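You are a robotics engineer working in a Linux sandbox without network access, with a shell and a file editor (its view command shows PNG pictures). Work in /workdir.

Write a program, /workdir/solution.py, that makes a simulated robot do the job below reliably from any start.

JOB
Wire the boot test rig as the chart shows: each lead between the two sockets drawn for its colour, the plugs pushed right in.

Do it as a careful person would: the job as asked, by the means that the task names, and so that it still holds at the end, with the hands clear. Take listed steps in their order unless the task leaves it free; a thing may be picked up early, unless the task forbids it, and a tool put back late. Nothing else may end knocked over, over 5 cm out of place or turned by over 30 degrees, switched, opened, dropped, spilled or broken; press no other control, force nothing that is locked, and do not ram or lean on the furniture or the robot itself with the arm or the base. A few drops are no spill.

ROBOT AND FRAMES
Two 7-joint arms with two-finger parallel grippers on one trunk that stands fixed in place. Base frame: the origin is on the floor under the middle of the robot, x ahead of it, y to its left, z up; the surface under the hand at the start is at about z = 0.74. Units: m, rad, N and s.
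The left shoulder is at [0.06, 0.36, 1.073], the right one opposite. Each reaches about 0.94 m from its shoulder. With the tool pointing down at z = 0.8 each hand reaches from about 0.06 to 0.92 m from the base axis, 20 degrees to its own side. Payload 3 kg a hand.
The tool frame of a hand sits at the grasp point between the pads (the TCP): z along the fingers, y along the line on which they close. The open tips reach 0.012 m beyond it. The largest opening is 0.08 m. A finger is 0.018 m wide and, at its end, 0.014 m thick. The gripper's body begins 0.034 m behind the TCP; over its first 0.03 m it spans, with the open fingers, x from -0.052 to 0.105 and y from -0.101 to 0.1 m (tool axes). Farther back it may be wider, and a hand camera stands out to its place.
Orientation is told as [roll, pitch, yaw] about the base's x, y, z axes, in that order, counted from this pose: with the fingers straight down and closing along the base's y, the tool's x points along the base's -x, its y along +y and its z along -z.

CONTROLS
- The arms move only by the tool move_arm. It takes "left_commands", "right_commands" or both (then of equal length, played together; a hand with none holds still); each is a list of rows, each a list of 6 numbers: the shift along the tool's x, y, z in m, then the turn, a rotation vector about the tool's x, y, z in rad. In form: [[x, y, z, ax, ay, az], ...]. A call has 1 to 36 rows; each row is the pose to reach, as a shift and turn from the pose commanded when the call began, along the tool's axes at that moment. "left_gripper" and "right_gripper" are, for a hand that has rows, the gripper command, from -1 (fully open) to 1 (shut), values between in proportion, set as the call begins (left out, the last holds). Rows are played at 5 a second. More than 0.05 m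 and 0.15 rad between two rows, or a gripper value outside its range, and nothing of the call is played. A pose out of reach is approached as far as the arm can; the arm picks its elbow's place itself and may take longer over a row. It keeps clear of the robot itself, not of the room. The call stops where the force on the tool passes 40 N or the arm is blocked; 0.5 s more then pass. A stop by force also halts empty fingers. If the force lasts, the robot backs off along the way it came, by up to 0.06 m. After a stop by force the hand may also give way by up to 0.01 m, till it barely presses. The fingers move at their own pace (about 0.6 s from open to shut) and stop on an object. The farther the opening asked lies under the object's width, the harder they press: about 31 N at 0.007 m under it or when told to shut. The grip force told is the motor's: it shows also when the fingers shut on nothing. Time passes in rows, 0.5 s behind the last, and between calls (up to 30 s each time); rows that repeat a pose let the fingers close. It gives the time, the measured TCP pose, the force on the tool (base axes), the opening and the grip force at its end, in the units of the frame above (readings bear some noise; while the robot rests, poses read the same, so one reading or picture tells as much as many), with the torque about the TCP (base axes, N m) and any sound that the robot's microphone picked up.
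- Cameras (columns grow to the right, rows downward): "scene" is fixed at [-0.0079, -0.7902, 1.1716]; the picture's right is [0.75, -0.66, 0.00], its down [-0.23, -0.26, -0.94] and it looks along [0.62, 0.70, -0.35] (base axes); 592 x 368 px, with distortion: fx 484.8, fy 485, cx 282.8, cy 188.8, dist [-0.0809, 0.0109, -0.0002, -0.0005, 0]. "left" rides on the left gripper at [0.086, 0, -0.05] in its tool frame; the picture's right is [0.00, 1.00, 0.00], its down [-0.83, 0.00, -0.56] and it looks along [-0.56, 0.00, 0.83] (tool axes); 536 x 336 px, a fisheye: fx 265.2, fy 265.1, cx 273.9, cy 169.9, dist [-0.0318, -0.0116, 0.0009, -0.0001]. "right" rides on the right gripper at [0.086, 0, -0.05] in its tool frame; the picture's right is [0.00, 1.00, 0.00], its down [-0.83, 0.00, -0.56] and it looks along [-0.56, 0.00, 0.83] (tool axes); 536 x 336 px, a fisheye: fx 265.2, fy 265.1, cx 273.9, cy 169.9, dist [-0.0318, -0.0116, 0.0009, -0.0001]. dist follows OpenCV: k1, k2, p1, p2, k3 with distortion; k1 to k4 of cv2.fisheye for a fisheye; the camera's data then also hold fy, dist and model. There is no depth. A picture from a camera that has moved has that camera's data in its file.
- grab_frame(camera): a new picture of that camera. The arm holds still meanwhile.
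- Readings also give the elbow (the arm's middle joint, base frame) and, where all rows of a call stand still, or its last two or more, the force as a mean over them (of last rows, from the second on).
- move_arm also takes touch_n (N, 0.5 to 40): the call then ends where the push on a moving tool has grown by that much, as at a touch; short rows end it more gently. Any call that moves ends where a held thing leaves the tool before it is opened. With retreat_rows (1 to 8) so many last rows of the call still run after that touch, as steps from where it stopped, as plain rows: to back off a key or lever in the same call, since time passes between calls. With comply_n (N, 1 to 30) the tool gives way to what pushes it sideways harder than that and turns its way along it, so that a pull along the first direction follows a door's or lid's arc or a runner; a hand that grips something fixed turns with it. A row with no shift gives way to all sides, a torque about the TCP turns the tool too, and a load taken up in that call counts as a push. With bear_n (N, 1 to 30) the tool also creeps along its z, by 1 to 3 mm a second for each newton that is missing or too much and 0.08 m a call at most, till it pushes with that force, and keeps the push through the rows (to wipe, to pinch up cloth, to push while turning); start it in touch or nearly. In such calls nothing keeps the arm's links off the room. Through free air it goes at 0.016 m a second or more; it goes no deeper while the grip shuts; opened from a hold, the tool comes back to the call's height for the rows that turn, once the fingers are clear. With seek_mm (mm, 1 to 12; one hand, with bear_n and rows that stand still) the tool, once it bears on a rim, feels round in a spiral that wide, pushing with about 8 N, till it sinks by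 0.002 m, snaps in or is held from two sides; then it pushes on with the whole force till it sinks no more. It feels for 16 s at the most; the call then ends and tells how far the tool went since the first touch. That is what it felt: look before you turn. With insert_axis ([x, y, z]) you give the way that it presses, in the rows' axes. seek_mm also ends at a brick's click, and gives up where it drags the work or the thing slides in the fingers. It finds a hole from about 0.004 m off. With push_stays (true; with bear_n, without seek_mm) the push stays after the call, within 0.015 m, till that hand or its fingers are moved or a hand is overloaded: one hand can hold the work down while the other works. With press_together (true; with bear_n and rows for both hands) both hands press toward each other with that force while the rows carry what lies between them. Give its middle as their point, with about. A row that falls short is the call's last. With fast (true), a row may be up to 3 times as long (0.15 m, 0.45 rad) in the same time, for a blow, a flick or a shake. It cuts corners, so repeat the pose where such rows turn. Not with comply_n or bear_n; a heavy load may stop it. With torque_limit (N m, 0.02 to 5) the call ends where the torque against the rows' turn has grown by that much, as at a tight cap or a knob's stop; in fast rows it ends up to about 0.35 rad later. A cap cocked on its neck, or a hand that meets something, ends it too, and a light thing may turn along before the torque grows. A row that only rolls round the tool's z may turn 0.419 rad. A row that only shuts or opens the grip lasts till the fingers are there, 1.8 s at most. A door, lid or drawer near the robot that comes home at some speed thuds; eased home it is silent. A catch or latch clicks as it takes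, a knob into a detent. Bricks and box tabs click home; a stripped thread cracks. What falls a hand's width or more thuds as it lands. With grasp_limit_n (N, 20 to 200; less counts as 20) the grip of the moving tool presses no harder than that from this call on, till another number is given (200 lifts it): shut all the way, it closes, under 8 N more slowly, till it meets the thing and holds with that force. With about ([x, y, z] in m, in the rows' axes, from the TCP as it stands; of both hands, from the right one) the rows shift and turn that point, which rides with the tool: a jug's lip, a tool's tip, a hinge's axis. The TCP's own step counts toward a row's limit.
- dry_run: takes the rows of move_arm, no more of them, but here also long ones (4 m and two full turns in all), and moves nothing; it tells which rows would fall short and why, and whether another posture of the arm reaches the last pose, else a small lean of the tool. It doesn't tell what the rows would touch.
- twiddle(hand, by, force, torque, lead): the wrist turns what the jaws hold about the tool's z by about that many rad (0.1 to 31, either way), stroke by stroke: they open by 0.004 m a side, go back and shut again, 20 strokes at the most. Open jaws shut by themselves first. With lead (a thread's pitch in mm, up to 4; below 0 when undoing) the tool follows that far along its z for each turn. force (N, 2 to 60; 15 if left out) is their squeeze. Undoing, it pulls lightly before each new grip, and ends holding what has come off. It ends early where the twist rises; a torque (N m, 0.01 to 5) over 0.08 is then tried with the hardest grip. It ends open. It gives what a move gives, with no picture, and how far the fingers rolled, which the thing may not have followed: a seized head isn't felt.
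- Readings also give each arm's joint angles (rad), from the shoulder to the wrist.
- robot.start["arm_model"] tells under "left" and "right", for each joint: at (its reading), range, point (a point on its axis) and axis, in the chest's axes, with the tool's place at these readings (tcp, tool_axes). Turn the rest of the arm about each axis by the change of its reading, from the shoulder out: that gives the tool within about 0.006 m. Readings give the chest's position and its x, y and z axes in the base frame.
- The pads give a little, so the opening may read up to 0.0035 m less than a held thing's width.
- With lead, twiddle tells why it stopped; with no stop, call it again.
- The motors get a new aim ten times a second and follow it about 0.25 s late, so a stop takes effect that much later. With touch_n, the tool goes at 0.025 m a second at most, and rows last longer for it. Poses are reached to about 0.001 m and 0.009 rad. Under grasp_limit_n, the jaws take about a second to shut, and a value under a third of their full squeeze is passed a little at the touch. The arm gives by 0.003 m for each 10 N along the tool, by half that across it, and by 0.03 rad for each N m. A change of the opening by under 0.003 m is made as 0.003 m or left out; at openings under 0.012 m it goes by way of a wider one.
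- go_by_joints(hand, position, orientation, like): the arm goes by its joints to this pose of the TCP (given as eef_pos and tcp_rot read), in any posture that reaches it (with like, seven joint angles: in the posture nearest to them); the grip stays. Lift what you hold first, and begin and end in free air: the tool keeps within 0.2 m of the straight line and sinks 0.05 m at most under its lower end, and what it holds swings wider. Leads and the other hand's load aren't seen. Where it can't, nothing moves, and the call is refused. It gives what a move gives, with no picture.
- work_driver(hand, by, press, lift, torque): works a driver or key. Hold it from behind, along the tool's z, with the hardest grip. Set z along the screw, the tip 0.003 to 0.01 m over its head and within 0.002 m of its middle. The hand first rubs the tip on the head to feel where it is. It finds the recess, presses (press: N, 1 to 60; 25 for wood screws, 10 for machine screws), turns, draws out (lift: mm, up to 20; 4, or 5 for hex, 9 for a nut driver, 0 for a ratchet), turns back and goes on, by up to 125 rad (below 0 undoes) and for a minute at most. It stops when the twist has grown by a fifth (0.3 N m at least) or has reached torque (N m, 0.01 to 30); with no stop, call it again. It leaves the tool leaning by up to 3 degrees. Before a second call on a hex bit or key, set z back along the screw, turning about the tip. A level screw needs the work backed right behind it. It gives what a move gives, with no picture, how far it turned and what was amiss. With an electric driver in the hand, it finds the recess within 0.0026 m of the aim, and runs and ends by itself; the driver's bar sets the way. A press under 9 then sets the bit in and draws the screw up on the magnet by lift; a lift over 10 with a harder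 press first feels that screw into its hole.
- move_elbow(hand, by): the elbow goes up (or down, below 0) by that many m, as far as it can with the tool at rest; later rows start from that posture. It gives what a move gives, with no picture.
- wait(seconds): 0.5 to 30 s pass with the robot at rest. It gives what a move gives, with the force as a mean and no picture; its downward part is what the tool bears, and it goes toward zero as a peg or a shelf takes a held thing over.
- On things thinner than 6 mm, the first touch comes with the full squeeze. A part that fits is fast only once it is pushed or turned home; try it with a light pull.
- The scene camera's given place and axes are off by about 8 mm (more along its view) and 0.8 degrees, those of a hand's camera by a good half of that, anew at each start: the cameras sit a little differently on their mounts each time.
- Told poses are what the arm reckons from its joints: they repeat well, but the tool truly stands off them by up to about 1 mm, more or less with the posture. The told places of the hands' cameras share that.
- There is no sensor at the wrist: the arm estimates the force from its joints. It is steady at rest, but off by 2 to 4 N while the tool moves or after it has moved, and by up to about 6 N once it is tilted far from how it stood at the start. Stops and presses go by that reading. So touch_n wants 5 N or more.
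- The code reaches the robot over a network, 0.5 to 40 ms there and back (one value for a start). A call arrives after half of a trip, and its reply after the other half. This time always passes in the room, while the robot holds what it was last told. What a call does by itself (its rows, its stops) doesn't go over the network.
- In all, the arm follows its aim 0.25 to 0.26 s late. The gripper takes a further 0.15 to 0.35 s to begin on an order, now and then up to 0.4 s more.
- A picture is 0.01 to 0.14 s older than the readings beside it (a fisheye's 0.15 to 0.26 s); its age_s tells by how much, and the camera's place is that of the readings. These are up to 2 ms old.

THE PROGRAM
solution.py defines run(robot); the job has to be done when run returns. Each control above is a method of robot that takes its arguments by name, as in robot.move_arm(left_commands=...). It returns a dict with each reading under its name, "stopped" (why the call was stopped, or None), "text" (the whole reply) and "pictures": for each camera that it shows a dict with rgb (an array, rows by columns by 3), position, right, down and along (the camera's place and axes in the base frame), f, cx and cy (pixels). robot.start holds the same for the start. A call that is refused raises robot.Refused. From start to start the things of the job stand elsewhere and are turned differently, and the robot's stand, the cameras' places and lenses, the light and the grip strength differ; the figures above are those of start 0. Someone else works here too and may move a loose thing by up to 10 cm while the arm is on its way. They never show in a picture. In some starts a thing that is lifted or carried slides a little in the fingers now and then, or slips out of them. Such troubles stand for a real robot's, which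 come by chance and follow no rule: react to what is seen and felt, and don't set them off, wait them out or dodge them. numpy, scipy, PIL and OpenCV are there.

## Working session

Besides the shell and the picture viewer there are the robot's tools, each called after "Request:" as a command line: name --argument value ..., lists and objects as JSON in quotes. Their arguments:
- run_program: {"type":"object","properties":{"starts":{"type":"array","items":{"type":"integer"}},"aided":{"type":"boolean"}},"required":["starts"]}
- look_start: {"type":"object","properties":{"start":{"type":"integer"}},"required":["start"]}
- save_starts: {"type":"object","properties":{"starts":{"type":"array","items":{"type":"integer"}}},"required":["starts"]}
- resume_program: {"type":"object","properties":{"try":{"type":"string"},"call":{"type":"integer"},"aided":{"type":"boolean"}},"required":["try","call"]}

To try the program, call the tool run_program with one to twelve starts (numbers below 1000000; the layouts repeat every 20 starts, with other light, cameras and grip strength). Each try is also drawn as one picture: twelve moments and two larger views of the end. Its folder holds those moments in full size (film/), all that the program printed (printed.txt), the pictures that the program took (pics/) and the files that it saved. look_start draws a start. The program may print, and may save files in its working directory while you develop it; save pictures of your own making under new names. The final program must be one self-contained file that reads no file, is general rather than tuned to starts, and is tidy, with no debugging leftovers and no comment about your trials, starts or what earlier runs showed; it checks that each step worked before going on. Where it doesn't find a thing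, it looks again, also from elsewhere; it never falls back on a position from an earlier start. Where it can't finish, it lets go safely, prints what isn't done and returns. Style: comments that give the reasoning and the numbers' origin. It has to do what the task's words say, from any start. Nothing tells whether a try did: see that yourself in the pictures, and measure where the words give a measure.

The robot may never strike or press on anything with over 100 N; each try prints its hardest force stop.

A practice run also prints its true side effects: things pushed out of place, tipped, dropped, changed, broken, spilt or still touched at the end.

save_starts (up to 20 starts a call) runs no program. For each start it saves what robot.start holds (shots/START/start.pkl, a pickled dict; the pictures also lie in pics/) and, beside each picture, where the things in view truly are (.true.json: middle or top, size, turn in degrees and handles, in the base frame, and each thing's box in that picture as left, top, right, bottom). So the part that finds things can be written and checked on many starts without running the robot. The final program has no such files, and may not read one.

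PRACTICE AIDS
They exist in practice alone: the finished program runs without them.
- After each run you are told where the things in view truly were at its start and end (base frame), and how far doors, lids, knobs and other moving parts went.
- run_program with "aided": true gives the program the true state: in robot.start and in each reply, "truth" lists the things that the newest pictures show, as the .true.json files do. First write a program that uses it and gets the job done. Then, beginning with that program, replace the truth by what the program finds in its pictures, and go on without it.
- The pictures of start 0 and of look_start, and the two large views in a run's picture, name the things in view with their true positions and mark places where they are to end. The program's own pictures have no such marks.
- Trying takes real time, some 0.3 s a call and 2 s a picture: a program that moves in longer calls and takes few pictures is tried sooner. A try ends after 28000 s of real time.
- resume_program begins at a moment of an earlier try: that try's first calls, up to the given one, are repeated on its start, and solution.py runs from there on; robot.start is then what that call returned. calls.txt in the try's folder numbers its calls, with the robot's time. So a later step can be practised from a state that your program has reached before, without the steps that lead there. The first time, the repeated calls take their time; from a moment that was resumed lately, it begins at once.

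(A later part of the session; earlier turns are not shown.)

View /workdir/v/a.png

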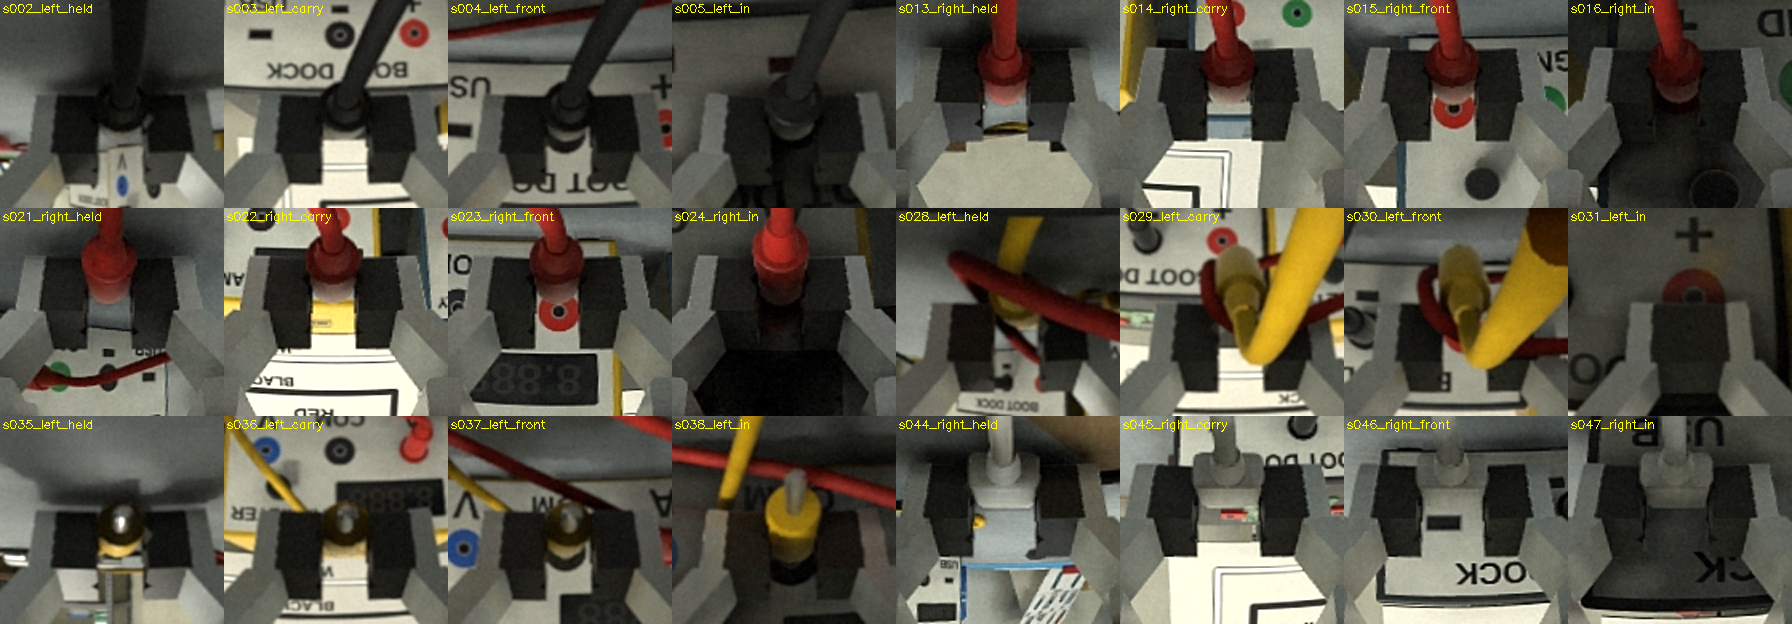

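```bash
cd /workdir && ls -la . src dev runs | head -100 && cat src/a_facts.py
```

```text
.:
total 44
drwxr-xr-x  9 agent agent 4096 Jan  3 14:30 .
drwxr-xr-x 22 root  root  4096 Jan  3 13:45 ..
drwxr-xr-x  2 agent agent 4096 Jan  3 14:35 dev
drwxr-xr-x  2 agent agent 4096 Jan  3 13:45 pics
drwxr-xr-x 10 agent agent 4096 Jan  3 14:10 runs
drwxr-xr-x 22 agent agent 4096 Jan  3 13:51 shots
-rw-r--r--  1 agent agent 6323 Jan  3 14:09 solution.py
drwxr-xr-x  2 agent agent 4096 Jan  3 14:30 src
drwxr-xr-x  3 agent agent 4096 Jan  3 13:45 start0
drwxr-xr-x  2 agent agent 4096 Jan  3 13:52 v

dev:
total 88
drwxr-xr-x 2 agent agent 4096 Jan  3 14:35 .
drwxr-xr-x 9 agent agent 4096 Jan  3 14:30 ..
-rw-r--r-- 1 agent agent 1327 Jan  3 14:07 ba.pkl
-rw-r--r-- 1 agent agent 3901 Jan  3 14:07 ba.py
-rw-r--r-- 1 agent agent 1846 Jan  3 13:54 base.py
-rw-r--r-- 1 agent agent 2361 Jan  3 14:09 base2.py
-rw-r--r-- 1 agent agent 1244 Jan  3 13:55 cam.py
-rw-r--r-- 1 agent agent 1998 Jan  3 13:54 e1.py
-rw-r--r-- 1 agent agent 2703 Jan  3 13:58 e2.py
-rw-r--r-- 1 agent agent 1770 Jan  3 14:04 e3.py
-rw-r--r-- 1 agent agent 3962 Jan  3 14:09 e4.py
-rw-r--r-- 1 agent agent 1201 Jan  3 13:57 k1.py
-rw-r--r-- 1 agent agent  610 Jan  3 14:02 k2.py
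-rw-r--r-- 1 agent agent 1684 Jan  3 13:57 kin.py
-rw-r--r-- 1 agent agent 1393 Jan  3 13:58 kin_in.py
-rw-r--r-- 1 agent agent 1512 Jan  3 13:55 m1.py
-rw-r--r-- 1 agent agent 1222 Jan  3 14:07 m2.py
-rw-r--r-- 1 agent agent  479 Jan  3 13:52 mont.py
-rw-r--r-- 1 agent agent  562 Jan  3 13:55 show.py
-rw-r--r-- 1 agent agent 1635 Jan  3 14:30 t1.py
-rw-r--r-- 1 agent agent 1248 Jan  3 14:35 t2.py
-rw-r--r-- 1 agent agent  443 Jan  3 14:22 tops.py

runs:
total 40
drwxr-xr-x 10 agent agent 4096 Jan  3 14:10 .
drwxr-xr-x  9 agent agent 4096 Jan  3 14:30 ..
drwxr-xr-x  4 agent agent 4096 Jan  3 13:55 002_start0
drwxr-xr-x  4 agent agent 4096 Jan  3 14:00 003_start1
drwxr-xr-x  4 agent agent 4096 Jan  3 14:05 004_start10
drwxr-xr-x  4 agent agent 4096 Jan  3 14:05 004_start17
drwxr-xr-x  4 agent agent 4096 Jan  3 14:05 004_start2
drwxr-xr-x  4 agent agent 4096 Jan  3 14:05 004_start3
drwxr-xr-x  4 agent agent 4096 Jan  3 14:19 005_start12
drwxr-xr-x  4 agent agent 4096 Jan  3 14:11 005_start2

src:
total 48
drwxr-xr-x 2 agent agent  4096 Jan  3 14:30 .
drwxr-xr-x 9 agent agent  4096 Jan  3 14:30 ..
-rw-r--r-- 1 agent agent  5358 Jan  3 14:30 a_facts.py
-rw-r--r-- 1 agent agent 12402 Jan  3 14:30 b_rig.py
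-rw-r--r-- 1 agent agent 12841 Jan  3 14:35 c_map.py
"""Wires the boot test rig: four leads, eight plugs, three instruments.

The hand cameras are first calibrated on the instruments' front panels. Then,
plug by plug: find it from above, grip it with the fingers leaning toward its
tip, push it into its socket till it snaps, and look whether it sits flush.
A plug that can't be gripped where it lies is raked or towed to a free place.
"""
from collections import namedtuple

import cv2
import numpy as np
from scipy.optimize import least_squares, minimize
from scipy.spatial.transform import Rotation

UP = np.array([0.0, 0.0, 1.0])
TABLE_Z = 0.74  # the told height of the bench; the calibration refines it

# ----------------------------------------------------------------------------
# The rig. Lengths are in m, measured in rectified close-up pictures.
# ----------------------------------------------------------------------------

# The chart, with each lead's left socket first. Black and red lie next to the
# panels, where the other leads would cover them, so they are wired first.
CHART = {
    "black": (("supply", "-"), ("dock", "-")),
    "red": (("supply", "+"), ("ammeter", "A")),
    "yellow": (("ammeter", "COM"), ("dock", "+")),
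    "white": (("supply", "USB"), ("dock", "USB")),
}

# Paint, as red, green and blue relative to the light grey of a panel.
LIGHT, DARK = (1.0, 1.0, 1.0), (0.15, 0.15, 0.15)
RED, GREEN, BLUE = (1.0, 0.2, 0.2), (0.2, 0.7, 0.3), (0.15, 0.35, 1.0)

SOCKET_HEIGHT = 0.034
CASE_DEPTH = 0.160
# A mark on a panel: its middle (right of the panel's middle, over the bench) and size.
Mark = namedtuple("Mark", "right up width height round paint")
Case = namedtuple("Case", "width height paint knob marks")


def ring(right, paint):
    return Mark(right, SOCKET_HEIGHT, 0.017, 0.017, True, paint)


def slot(right):
    return Mark(right, SOCKET_HEIGHT, 0.0135, 0.006, False, DARK)


def display(right, up):
    return Mark(right, up, 0.061, 0.022, False, DARK)


CASES = {
    "supply": Case(0.160, 0.095, (0.4, 0.6, 0.75), (0.046, 0.064), {
        "USB": slot(-0.057), "-": ring(-0.019, DARK), "GND": ring(0.019, GREEN),
        "+": ring(0.057, RED), "display": display(-0.040, 0.073)}),
    "ammeter": Case(0.135, 0.085, (1.5, 1.15, 0.2), (0.035, 0.055), {
        "A": ring(-0.042, RED), "COM": ring(0.0, DARK), "V": ring(0.042, BLUE),
        "display": display(-0.0275, 0.063)}),
    "dock": Case(0.140, 0.068, (0.35, 0.35, 0.35), None, {
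        "+": ring(-0.044, RED), "-": ring(-0.002, DARK), "USB": slot(0.043)}),
}

# A plug is a metal pin, a body, and a tapered sleeve from which the cable runs.
Shape = namedtuple("Shape", "pin length width height")
BANANA = Shape(0.016, 0.030, 0.012, 0.012)
USB = Shape(0.008, 0.028, 0.016, 0.008)
SLEEVE = 0.009
SHAPES = {"black": BANANA, "red": BANANA, "yellow": BANANA, "white": USB}
CABLE_LENGTHS = {"black": 0.58, "red": 0.40, "yellow": 0.40, "white": 0.58}

# ----------------------------------------------------------------------------
# The gripper, in tool axes.
# ----------------------------------------------------------------------------

CAMERA = np.array([0.086, 0.0, -0.05])
FINGER_TIP, FINGER_WIDTH, FINGER_THICKNESS = 0.012, 0.018, 0.014
FULL_OPENING = 0.08
# Boxes (x from, x to, half of y, z from, z to) round the body, the block on its
# back, the camera and the wrist: the told spans, split up after a side view.
HAND_BOXES = ((-0.020, 0.020, 0.101, -0.065, -0.034), (-0.031, 0.031, 0.106, -0.135, -0.065),
              (-0.052, -0.028, 0.017, -0.082, -0.046), (0.070, 0.105, 0.014, -0.086, -0.051),
              (-0.050, 0.050, 0.050, -0.210, -0.100))

# Leaning the fingers 25 degrees toward the plug's tip lifts the block 9 mm over
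# the supply at a socket, and keeps the camera 2 cm over the bench at the grip.
LEAN = np.radians(25)
# From the front of the plug's body back to the TCP: the pads lie wholly on the
# body, and the finger tips stay 8 mm off the panel when the plug is home.
GRIP_BACK = 0.021
TIP_GAP = 0.0008  # finger tips over the bench: about the arm's accuracy
SIDE_GAP = 0.0045  # pad to plug before closing: three times the error of a sighting


class Setback(Exception):
    """A step didn't work; the job looks again and retries."""


def heading(yaw):
    return np.array([np.cos(yaw), np.sin(yaw), 0.0])


def turned(yaw):
    """Axes ahead, left and up of something that heads this way."""
    c, s = np.cos(yaw), np.sin(yaw)
    return np.array([[c, -s, 0.0], [s, c, 0.0], [0.0, 0.0, 1.0]])


def tool_axes(yaw, lean):
    """The fingers lean from straight down toward the heading; the camera is behind them."""
    c, s = np.cos(lean), np.sin(lean)
    return turned(yaw) @ np.array([[-c, 0.0, s], [0.0, 1.0, 0.0], [-s, 0.0, -c]])


def wrapped(angle):
    return (angle + np.pi) % (2 * np.pi) - np.pi


def tip_drop(lean):
    """How far the lowest edge of the leaning fingers is under the TCP."""
    return FINGER_TIP * np.cos(lean) + FINGER_WIDTH / 2 * abs(np.sin(lean))


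def ramp(values, zero, one):
    return np.clip((values - zero) / (one - zero), 0.0, 1.0).astype(np.float32)


def lattice(*spans, step):
    """Points that fill a box, borders included, at most a step apart."""
    ticks = [np.linspace(a, b, int(np.ceil((b - a) / step - 1e-6)) + 1) for a, b in spans]
    return np.stack(np.meshgrid(*ticks, indexing="ij"), -1).reshape(-1, len(spans))
```

```bash
cd /workdir && cat src/b_rig.py
```

```text
# ----------------------------------------------------------------------------
# Pictures, and where the instruments stand.
# ----------------------------------------------------------------------------

class View:
    """A picture of a hand camera. mount is that camera's shift and turn from its told pose."""

    def __init__(self, picture, mount):
        self.lens = picture
        self.rgb = picture["rgb"].astype(np.float32)
        self.mount = mount
        self.told_place = np.array(picture["position"], float)
        self.told_axes = np.array([picture[k] for k in ("right", "down", "along")], float)

    def place(self):
        return self.told_place + self.mount[:3] @ self.told_axes

    def local(self, points, mount):
        told = (points - self.told_place) @ self.told_axes.T
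        return (told - mount[:3]) @ Rotation.from_rotvec(mount[3:]).as_matrix()

    def pixels(self, points, mount=None):
        """The cv2.fisheye model."""
        local = self.local(points, self.mount if mount is None else mount)
        radius = np.hypot(local[..., 0], local[..., 1]) + 1e-12
        angle = np.arctan2(radius, local[..., 2])
        bent = angle * np.polyval([*self.lens["dist"][3::-1], 1.0], angle ** 2)
        focal = np.array([self.lens["f"], self.lens["fy"]])
        return local[..., :2] * (bent / radius)[..., None] * focal + [self.lens["cx"], self.lens["cy"]]

    def colours(self, grid):
        """The picture resampled at a two-dimensional grid of points."""
        return cv2.remap(self.rgb, self.pixels(grid).astype(np.float32), None, cv2.INTER_LINEAR)

    def framed(self, points):
        """Inside the picture and its lit circle, whose radius is half the picture's width."""
        pixels = self.pixels(points)
        rows, columns = self.rgb.shape[:2]
        radius = np.hypot(pixels[..., 0] - self.lens["cx"], pixels[..., 1] - self.lens["cy"])
        return (radius < 0.47 * columns) & (pixels[..., 1] > 2) & (pixels[..., 1] < rows - 3)

    def sees(self, points):
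        """Framed, and above the finger tips, which lie 29 mm down and 95 mm along the camera."""
        local = self.local(points, self.mount)
        slope = (0.026 - self.mount[1]) / (0.095 - self.mount[2])
        return self.framed(points) & (local[..., 1] < slope * local[..., 2])


def mark_outside(mark, right, up):
    """The distance outside a mark's outline (below zero inside), from its middle's offsets."""
    if mark.round:
        return np.hypot(right, up) - mark.width / 2
    return np.maximum(abs(right) - mark.width / 2, abs(up) - mark.height / 2)


def peak_offset(before, peak, after):
    """Where the parabola through three samples has its top."""
    return (before - after) / (2 * (before - 2 * peak + after) - 1e-9)


def panel_points(pose, table_z, right, up, out=0.0):
    """Points on or before a panel; pose is its middle's x and y and the heading into it."""
    right, up, out = np.broadcast_arrays(right, up, out)
    return np.stack([-out, -right, up], -1) @ turned(pose[2]).T + [pose[0], pose[1], table_z]


class Rig:
    """The three instruments, the bench's height, and which sockets hold a plug."""

    def __init__(self):
        self.table_z = TABLE_Z
        self.poses = {}
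        self.filled = set()

    def point(self, name, right, up, out=0.0):
        return panel_points(self.poses[name], self.table_z, right, up, out)

    def mouth(self, socket):
        """A socket's middle and the heading into it."""
        name, label = socket
        return self.point(name, CASES[name].marks[label].right, SOCKET_HEIGHT), self.poses[name][2]

    def front(self):
        """The middle of the row on the bench, and its mean heading."""
        x, y, yaw = np.mean(list(self.poses.values()), axis=0)
        return np.array([x, y, self.table_z]), yaw

    def search(self, view, name):
        """Slides a painted model of an instrument over the bench; says whether it fits anywhere."""
        case, cell, pad = CASES[name], 0.003, 50
        # Rows of samples across the panel, and one across the lid 4 cm behind it.
        levels = [(up, 0.0) for up in (0.026, SOCKET_HEIGHT, 0.046, 0.063, 0.073) if up < case.height - 0.004]
        levels.append((case.height, -0.04))
        rights = np.arange(-case.width / 2 + 0.005, case.width / 2 - 0.004, 0.005)
        model = np.tile(LIGHT, (len(levels), len(rights), 1))
        for row, (up, _) in zip(model, levels):
            for mark in case.marks.values():
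                inside = ramp(mark_outside(mark, rights - mark.right, up - mark.up), 0.003, -0.003)
                row += inside[:, None] * (np.array(mark.paint) - LIGHT)
        model[-1] = case.paint
        model -= model.mean()
        model = (model / np.linalg.norm(model)).astype(np.float32)

        camera = view.place()
        xs = camera[0] + np.arange(0.08 - pad * cell, 0.50 + pad * cell, cell)
        ys = camera[1] + np.arange(-0.45 - pad * cell, 0.45 + pad * cell, cell)
        plane = np.stack(np.meshgrid(xs, ys, [self.table_z], indexing="ij"), -1)[:, :, 0]
        layers = [view.colours(plane + up * UP) for up, _ in levels]
        sums = [np.dstack([layer.sum(2), (layer ** 2).sum(2)]) for layer in layers]
        rows, columns = len(xs) - 2 * pad, len(ys) - 2 * pad
        best, pose = 0.0, None
        for yaw in np.radians(np.arange(-36, 37, 4)):
            match = np.zeros((rows, columns), np.float32)
            moments = np.zeros((rows, columns, 2), np.float32)
            for layer, total, paints, (_, out) in zip(layers, sums, model, levels):
                shifts = np.rint(panel_points((0, 0, yaw), 0, rights, 0, out) / cell).astype(int) + pad
                for (i, j, _), paint in zip(shifts, paints):
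                    match += cv2.transform(layer[i:i + rows, j:j + columns], paint[None])
                    moments += total[i:i + rows, j:j + columns]
            spread = moments[..., 1] - moments[..., 0] ** 2 / model.size
            score = match / np.sqrt(spread + 25 * model.size)  # 5 grey levels of grain
            i, j = np.unravel_index(score.argmax(), score.shape)
            if score[i, j] > best:
                best, pose = score[i, j], np.array([xs[i + pad], ys[j + pad], yaw])
        if best > 0.7:
            self.poses[name] = pose
        return best > 0.7

    def sight_mark(self, view, name, mark, reach):
        """The pixel of a mark's middle, looked for within reach of its expected place, or None."""
        cell = 0.0005
        middle = self.point(name, mark.right, mark.up)
        ray = middle - view.place()
        distance = np.linalg.norm(ray)
        # Too small or too foreshortened marks are not measured.
        if distance > 0.5 or ray @ heading(self.poses[name][2]) < 0.35 * distance:
            return None
        spare = int(reach / cell)
        half = [int((size / 2 + 0.0025) / cell) + spare for size in (mark.width, mark.height)]
        right, up = np.meshgrid(*[np.arange(-n, n + 1) * cell for n in half])
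        grid = self.point(name, mark.right + right, mark.up + up)
        if not view.framed(grid[[0, 0, -1, -1], [0, -1, 0, -1]]).all():
            return None
        # Every mark is dark in at least one colour channel, the panel in none.
        template = ramp(mark_outside(mark, right, up), -0.0006, 0.0006)[spare:-spare, spare:-spare]
        score = cv2.matchTemplate(view.colours(grid).min(2), template, cv2.TM_CCOEFF_NORMED)
        i, j = np.unravel_index(score.argmax(), score.shape)
        if score[i, j] < 0.75 or min(i, j) == 0 or max(i, j) == 2 * spare:
            return None
        right = (j - spare + peak_offset(*score[i, j - 1:j + 2])) * cell
        up = (i - spare + peak_offset(*score[i - 1:i + 2, j])) * cell
        return view.pixels(self.point(name, mark.right + right, mark.up + up))

    def sight_panel(self, view, name, reach):
        """Rows of (right, up, pixel column, pixel row) for the marks that no plug hides."""
        sighted = [(mark, self.sight_mark(view, name, mark, reach))
                   for label, mark in CASES[name].marks.items() if (name, label) not in self.filled]
        return np.array([(m.right, m.up, *pixel) for m, pixel in sighted if pixel is not None]).reshape(-1, 4)

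    def calibrate(self, views, mount):
        """Fits one camera's mount, the instruments and the bench's height to pictures from many sides.

        The told mount is some 5 mm off, more than a socket forgives. Returns the median miss in px.
        """
        names = list(self.poses)
        for reach in (0.014, 0.006, 0.003):
            seen = [(view, k, self.sight_panel(view, name, reach)) for view in views for k, name in enumerate(names)]
            seen = [entry for entry in seen if len(entry[2])]
            if sum(len(marks) for _, _, marks in seen) < 12:
                return np.inf
            start = np.r_[mount, self.table_z, np.ravel([self.poses[name] for name in names])]
            expected = np.r_[np.zeros(6), TABLE_Z, start[7:]]
            spread = np.r_[[0.005] * 3, [0.01] * 3, 0.001, [0.02, 0.02, 0.1] * len(names)]

            def misses(x):
                pixels = [view.pixels(panel_points(x[7 + 3 * k:], x[6], marks[:, 0], marks[:, 1]), x[:6]) - marks[:, 2:]
                          for view, k, marks in seen]
                return np.r_[np.concatenate(pixels).ravel(), 0.5 * (x - expected) / spread]

            fit = least_squares(misses, start, loss="cauchy", f_scale=3.0 if reach > 0.01 else 0.7, x_scale=spread)
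            mount[:], self.table_z = fit.x[:6], fit.x[6]
            self.poses.update(zip(names, fit.x[7:].reshape(-1, 3)))
        return np.median(abs(fit.fun[:-len(start)]))

    def follow(self, view, name):
        """Updates an instrument's pose, which shifts under a push; says whether it was seen."""
        before = self.poses[name]
        for reach in (0.016, 0.004):
            marks = self.sight_panel(view, name, reach)
            if len(marks) < 2:
                self.poses[name] = before
                return False

            def misses(pose):
                pixels = view.pixels(panel_points(pose, self.table_z, marks[:, 0], marks[:, 1])) - marks[:, 2:]
                return np.r_[pixels.ravel(), 0.3 * (pose - before) / [0.02, 0.02, 0.1]]

            fit = least_squares(misses, self.poses[name], loss="soft_l1", x_scale=[0.001, 0.001, 0.02])
            self.poses[name] = fit.x
        if np.sort(abs(fit.fun[:-3]))[2] > 1.0:
            self.poses[name] = before
            return False
        return True

    def blocks(self):
        """Boxes (instrument, right from, to, out from, to, height) round cases, knobs and fitted plugs."""
        for name, case in CASES.items():
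            yield name, -case.width / 2, case.width / 2, -CASE_DEPTH, 0.0, case.height
            if case.knob:
                yield name, case.knob[0] - 0.008, case.knob[0] + 0.008, 0.0, 0.013, case.knob[1] + 0.008
        for name, label in self.filled:
            right = CASES[name].marks[label].right
            yield name, right - 0.007, right + 0.007, 0.0, 0.038, SOCKET_HEIGHT + 0.005

    def clearance(self, points):
        """The least distance of these points from the blocks."""
        least = np.inf
        for name, right0, right1, out0, out1, height in self.blocks():
            ahead, left, up = ((points - self.point(name, 0.0, 0.0)) @ turned(self.poses[name][2])).T
            gaps = np.maximum([np.maximum(right0 + left, -left - right1),
                               np.maximum(out0 + ahead, -ahead - out1), up - height], 0.0)
            least = min(least, np.sqrt((gaps ** 2).sum(0).min()))
        return least

    def hand_clearance(self, place, yaw, lean, opening):
        finger = lattice((-0.01, 0.01), (opening / 2, opening / 2 + FINGER_THICKNESS), (-0.007, FINGER_TIP), step=0.007)
        knuckle = lattice((-0.011, 0.011), (opening / 2, opening / 2 + 0.027), (-0.034, -0.018), step=0.01)
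        points = np.vstack([HAND_POINTS, finger, knuckle, finger * [1, -1, 1], knuckle * [1, -1, 1]])
        return self.clearance(place + points @ tool_axes(yaw, lean).T)


def box_skin(x0, x1, half_y, z0, z1):
    points = lattice((x0, x1), (-half_y, half_y), (z0, z1), step=0.01)
    return points[np.isclose(points, [x0, -half_y, z1]).any(1) | np.isclose(points, [x1, half_y, z1]).any(1)]


HAND_POINTS = np.vstack([box_skin(*box) for box in HAND_BOXES])
```

```bash
cd /workdir && cat src/c_map.py
```

```text
# ----------------------------------------------------------------------------
# The leads on the bench.
# ----------------------------------------------------------------------------

# middle: of the body, on the bench; yaw: where the pin points; cable: points along it, from the body on.
Plug = namedtuple("Plug", "colour middle yaw score cable")


def outline_weights(shape):
    """Points (ahead, left) round a plug's middle, weighted for its colour (+) or against it (-)."""
    front, side = shape.length / 2, shape.width / 2
    # The USB shell may shine as white as its body; a pin is too thin to matter.
    beyond = shape.pin + 0.001 if shape is USB else 0.0008
    patches = (((-front + 0.0008, front - 0.0008), (0.001, side - 0.0008), 0.75),
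               ((-front - SLEEVE, -front - 0.001), (0.0008, 0.0016), 0.15),
               ((-front - SLEEVE - 0.008, -front - SLEEVE), (0.0005, 0.0005), 0.10),
               ((-front, front), (side + 0.001, side + 0.003), -0.35),
               ((-front - 0.007, -front - 0.0008), (0.0046, side + 0.001), -0.30),
               ((front + beyond, front + beyond + 0.006), (0.001, side), -0.35))
    points, weights = [], []
    for ahead, left, weight in patches:
        half = lattice(ahead, left, step=0.002)
        points += [half, half * [1, -1]]
        weights += [weight / (2 * len(half))] * (2 * len(half))
    return np.vstack(points), np.array(weights, np.float32)


def placed(points, poses):
    """Points (ahead, left) set down at each pose (x, y, yaw): poses by points by 2."""
    poses = np.atleast_2d(poses)[:, None]
    c, s = np.cos(poses[..., 2]), np.sin(poses[..., 2])
    return np.stack([poses[..., 0] + c * points[:, 0] - s * points[:, 1],
                     poses[..., 1] + s * points[:, 0] + c * points[:, 1]], -1)


def disc(radius):
    return cv2.getStructuringElement(cv2.MORPH_ELLIPSE, (2 * radius + 1, 2 * radius + 1))


class BenchMap:
    """A picture laid flat on the bench, 1 mm a cell, and how surely each cell shows each lead."""

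    CELL = 0.001

    def __init__(self, view, rig, middle, half_x, half_y):
        self.rig = rig
        self.corner = middle[:2] - [half_x, half_y]
        xs, ys = (np.arange(0, 2 * half, self.CELL) + start for half, start in zip((half_x, half_y), self.corner))
        level = rig.table_z + 0.005  # the plugs' axes are 4 and 6 mm high
        grid = np.stack(np.meshgrid(xs, ys, [level], indexing="ij"), -1)[:, :, 0]
        self.seen = view.sees(grid) & ~self._hidden(view.place(), level, grid.shape[:2])
        rgb = cv2.GaussianBlur(view.colours(grid), (0, 0), 0.6) + 1.0

        # The strip before the panels is surely bench: its grey takes out the colour cast.
        front, yaw = rig.front()
        out = (front - grid) @ heading(yaw)
        strip = self.seen & (out > 0.02) & (out < 0.25)
        if strip.sum() < 1000:
            raise Setback("too little of the bench is in view")
        rgb /= np.median(rgb[strip], axis=0)
        red, green, blue = np.moveaxis(rgb, 2, 0)
        light = rgb.mean(2)
        tint = (rgb.max(2) - rgb.min(2)) / (light + 0.15)
        grey = self.seen & (tint < 0.2) & (light > 0.55)
        self.bench = self._bench(grey) & self.seen

        # Shadows and vignetting: compare each cell with the bare bench round it.
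        bare = grey & self.bench
        for blur in (25, 10):
            weight = bare.astype(np.float32)
            around = ((cv2.GaussianBlur(light * weight, (0, 0), blur) + 1e-3)
                      / (cv2.GaussianBlur(weight, (0, 0), blur) + 1e-3))
            bare = grey & self.bench & (abs(light / around - 1) < 0.17)
        contrast = light / around

        # The limits lie midway between each lead and its nearest rival: the wooden
        # rim (18 mm wide) for red and yellow, shadows for black, the bench for white.
        self.open_top = self.seen & (out > -0.04) & (cv2.dilate(self.bench.astype(np.uint8), disc(15)) > 0)
        redness, yellowness = (red - green) / (red + green), (green - blue) / (green + blue)
        self.paint = {
            "red": ramp(redness, 0.24, 0.42) * self.seen,
            "yellow": ramp(yellowness, 0.27, 0.50) * ramp(redness, 0.34, 0.24) * ramp(red / around, 0.6, 0.9) * self.seen,
            "black": ramp(contrast, 0.72, 0.50) * ramp(tint, 0.35, 0.22) * self.seen,
            "white": ramp(contrast, 1.10, 1.26) * ramp(tint, 0.40, 0.25) * self.seen,
        }
        # A thin cable blurs into the bench, but on the bench any tint gives it away.
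        self.tinted = self.bench & (tint > 0.33)

    def _cells(self, points):
        return ((points[..., :2] - self.corner) / self.CELL)[..., ::-1]

    def _hidden(self, camera, level, shape):
        """Where the instruments and their plugs cover the bench, with 3 mm to spare."""
        mask = np.zeros(shape, np.uint8)
        for name, right0, right1, out0, out1, height in self.rig.blocks():
            low = SOCKET_HEIGHT - 0.007 if out1 > 0 else 0.0
            corners = self.rig.point(name, *np.meshgrid([right0, right1], [low, height], [out0, out1])).reshape(-1, 3)
            drop = np.maximum(camera[2] - corners[:, 2:], 0.01)
            shadow = camera + (corners - camera) * (camera[2] - level) / drop
            cv2.fillConvexPoly(mask, cv2.convexHull(np.rint(self._cells(shadow)).astype(np.int32)), 1)
        return cv2.dilate(mask, disc(3)) > 0

    @staticmethod
    def _bench(grey):
        """The convex hull of the largest grey area, once the cables across it are bridged."""
        solid = cv2.morphologyEx(grey.astype(np.uint8), cv2.MORPH_OPEN, disc(4))
        solid = cv2.morphologyEx(solid, cv2.MORPH_CLOSE, disc(7))
        outlines, _ = cv2.findContours(solid, cv2.RETR_EXTERNAL, cv2.CHAIN_APPROX_SIMPLE)
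        if not outlines:
            raise Setback("the bench is not in view")
        return cv2.fillConvexPoly(np.zeros_like(solid), cv2.convexHull(max(outlines, key=cv2.contourArea)), 1) > 0

    def read(self, layer, points):
        """A layer's values at a two-dimensional array of points; 0 off the map."""
        cells = self._cells(points).astype(np.float32)
        layer = layer.astype(np.float32, copy=False)
        return np.vstack([cv2.remap(layer, cells[k:k + 30000], None, cv2.INTER_LINEAR)  # remap's size limit
                          for k in range(0, len(cells), 30000)])

    def plugs(self, colour):
        """The loose plugs of a colour, the surest first."""
        paint = self.paint[colour]
        points, weights = outline_weights(SHAPES[colour])

        def scores(poses):
            return self.read(paint, placed(points, poses)) @ weights

        # Only a plug's body, not a 4 mm cable, fills a 7 mm square.
        thick = ((cv2.blur(paint, (7, 7)) > 0.75) & self.open_top).astype(np.uint8)
        count, labels = cv2.connectedComponents(cv2.dilate(thick, disc(3)))
        yaws = np.radians(np.arange(0, 360, 10))
        found = []
        for label in range(1, count):
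            spots = np.argwhere(labels[::3, ::3] == label) * 3 * self.CELL + self.corner
            if not 12 < len(spots) < 1500:
                continue
            poses = np.c_[np.repeat(spots, len(yaws), axis=0), np.tile(yaws, len(spots))]
            rough = scores(poses)
            for _ in range(2):  # a lead's two plugs may lie side by side
                if rough.max() < 0.35:
                    break
                first = poses[rough.argmax()]
                both_ways = [self._settle(colour, scores, first + [0, 0, turn]) for turn in (0, np.pi)]
                found.append(max(both_ways, key=lambda plug: plug.score))
                rough[np.linalg.norm(poses[:, :2] - first[:2], axis=1) < 0.010] = 0
        kept = []
        for plug in sorted(found, key=lambda plug: -plug.score):
            if plug.score > 0.62 and not any(self._overlap(plug, other) for other in kept):
                kept.append(plug)
        return kept

    @staticmethod
    def _overlap(plug, other):
        ahead, left, _ = (plug.middle - other.middle) @ turned(other.yaw)
        return abs(ahead) < 0.026 and abs(left) < 0.010

    def _settle(self, colour, scores, pose):
        """Refines a pose; a cable that leaves the rear end tells the plug's direction."""
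        scale = np.array([0.002, 0.002, 0.1])
        fit = minimize(lambda x: -scores(pose + x * scale)[0], np.zeros(3), method="Nelder-Mead",
                       options={"initial_simplex": np.vstack([np.zeros(3), np.eye(3)]), "xatol": 0.03})
        x, y, yaw = pose + fit.x * scale
        middle = np.array([x, y, self.rig.table_z])
        cable = self._trace(colour, middle, yaw)
        bonus = 0.15 * np.clip((len(cable) - 7) / 4, 0, 1)  # a pin ends after 7 points at most
        return Plug(colour, middle, wrapped(yaw), bonus - fit.fun, cable)

    def _trace(self, colour, middle, yaw):
        """Follows the cable for up to 20 cm in 5 mm steps, also under a crossing one."""
        step = 0.005
        reach = SHAPES[colour].length / 2 + SLEEVE
        path = [middle - heading(yaw) * back for back in np.arange(0, reach, step)]
        probe = np.c_[np.arange(0.003, 0.016, 0.001), np.zeros(13)]
        bends = np.radians(np.arange(-30, 31, 3))
        way, sure = yaw + np.pi, len(path)
        while len(path) < 40 and len(path) < sure + 4:
            poses = np.c_[np.tile(path[-1][:2], (len(bends), 1)), way + bends]
            support = self.read(self.paint[colour], placed(probe, poses)).mean(1) - 0.15 * abs(bends)
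            way += bends[support.argmax()]
            path.append(path[-1] + step * heading(way))
            if self.read(self.paint[colour], path[-1][None, None])[0, 0] > 0.3:
                sure = len(path)
        return np.array(path[:sure])

    def free_room(self, plug, own_points):
        """Each cell's distance from anything but this plug and so many points of its cable."""
        shape = SHAPES[plug.colour]
        own = np.zeros(self.seen.shape, np.uint8)
        # 3 mm round them for blur and their own shadows.
        front, side = shape.length / 2 + 0.003, shape.width / 2 + 0.003
        body = placed(np.array([(-front, -side), (-front, side), (front, side), (front, -side)]),
                      (*plug.middle[:2], plug.yaw))
        cv2.fillConvexPoly(own, np.rint(self._cells(body[0])).astype(np.int32), 1)
        tip = plug.middle + heading(plug.yaw) * (shape.length / 2 + shape.pin)
        for line, width in ((plug.cable[:own_points], 0.012), ([plug.middle, tip], 2 * side if shape is USB else 0.01)):
            cv2.polylines(own, [np.rint(self._cells(np.array(line))).astype(np.int32)], False, 1, int(width / self.CELL))
        taken = (self.tinted | (sum(self.paint.values()) > 0.6)) & self.open_top & (own == 0)
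        for colour in {"red", "yellow"} - {plug.colour}:
            taken |= self.paint[colour] > 0.7
        # Specks of grain or dirt are no obstacles.
        _, labels, stats, _ = cv2.connectedComponentsWithStats(taken.astype(np.uint8))
        taken &= stats[labels, cv2.CC_STAT_AREA] > 20
        return cv2.distanceTransform((~taken).astype(np.uint8), cv2.DIST_L2, 5) * self.CELL


def plug_gap(view, rig, socket, colour):
    """How far a plug stands out of its socket, by its body's rear shoulder; None if none is there."""
    shape, (name, label) = SHAPES[colour], socket
    cell = 0.0005
    outs = np.arange(0.008, shape.length + shape.pin + 0.012, cell)
    sides = np.arange(-0.015, 0.0151, cell)
    out, side = np.meshgrid(outs, sides, indexing="ij")
    rgb = view.colours(rig.point(name, CASES[name].marks[label].right + side, SOCKET_HEIGHT, out))
    bench = np.median(view.colours(rig.point(name, side * 5, 0.0, out + 0.03)), axis=(0, 1))
    red, green, blue = np.moveaxis((rgb + 1.0) / bench, 2, 0)
    paint = {"red": 2 * (red - green) / (red + green), "yellow": 2 * (green - blue) / (green + blue),
             "black": -np.log(np.maximum(red, blue)), "white": np.log(np.minimum(red, blue))}[colour]

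    def strip(inner, outer, sign):
        return paint[:, (sign * sides >= inner) & (sign * sides <= outer)].mean(1)

    # Beside the sleeve, the body's colour ends in a step; the rest of the body stands out from its flanks.
    window = int(0.004 / cell)
    step = np.r_[-np.ones(window), 0, np.ones(window)] / window
    steps = sum(np.convolve(strip(0.0038, shape.width / 2 - 0.0005, sign), step, "valid") for sign in (-1, 1)) / 2
    flanks = np.minimum(*[strip(shape.width / 2 + 0.003, 0.015, sign) for sign in (-1, 1)])
    core = paint[:, abs(sides) < shape.width / 2 - 0.001].mean(1)
    first = int((shape.length - 0.005 - outs[window]) / cell)
    k = first + steps[first:].argmax()
    if steps[k] < 0.1 or np.median((core - flanks)[k + window - int(0.012 / cell):k + window]) < 0.18:
        return None
    return outs[k + window] - shape.length
```

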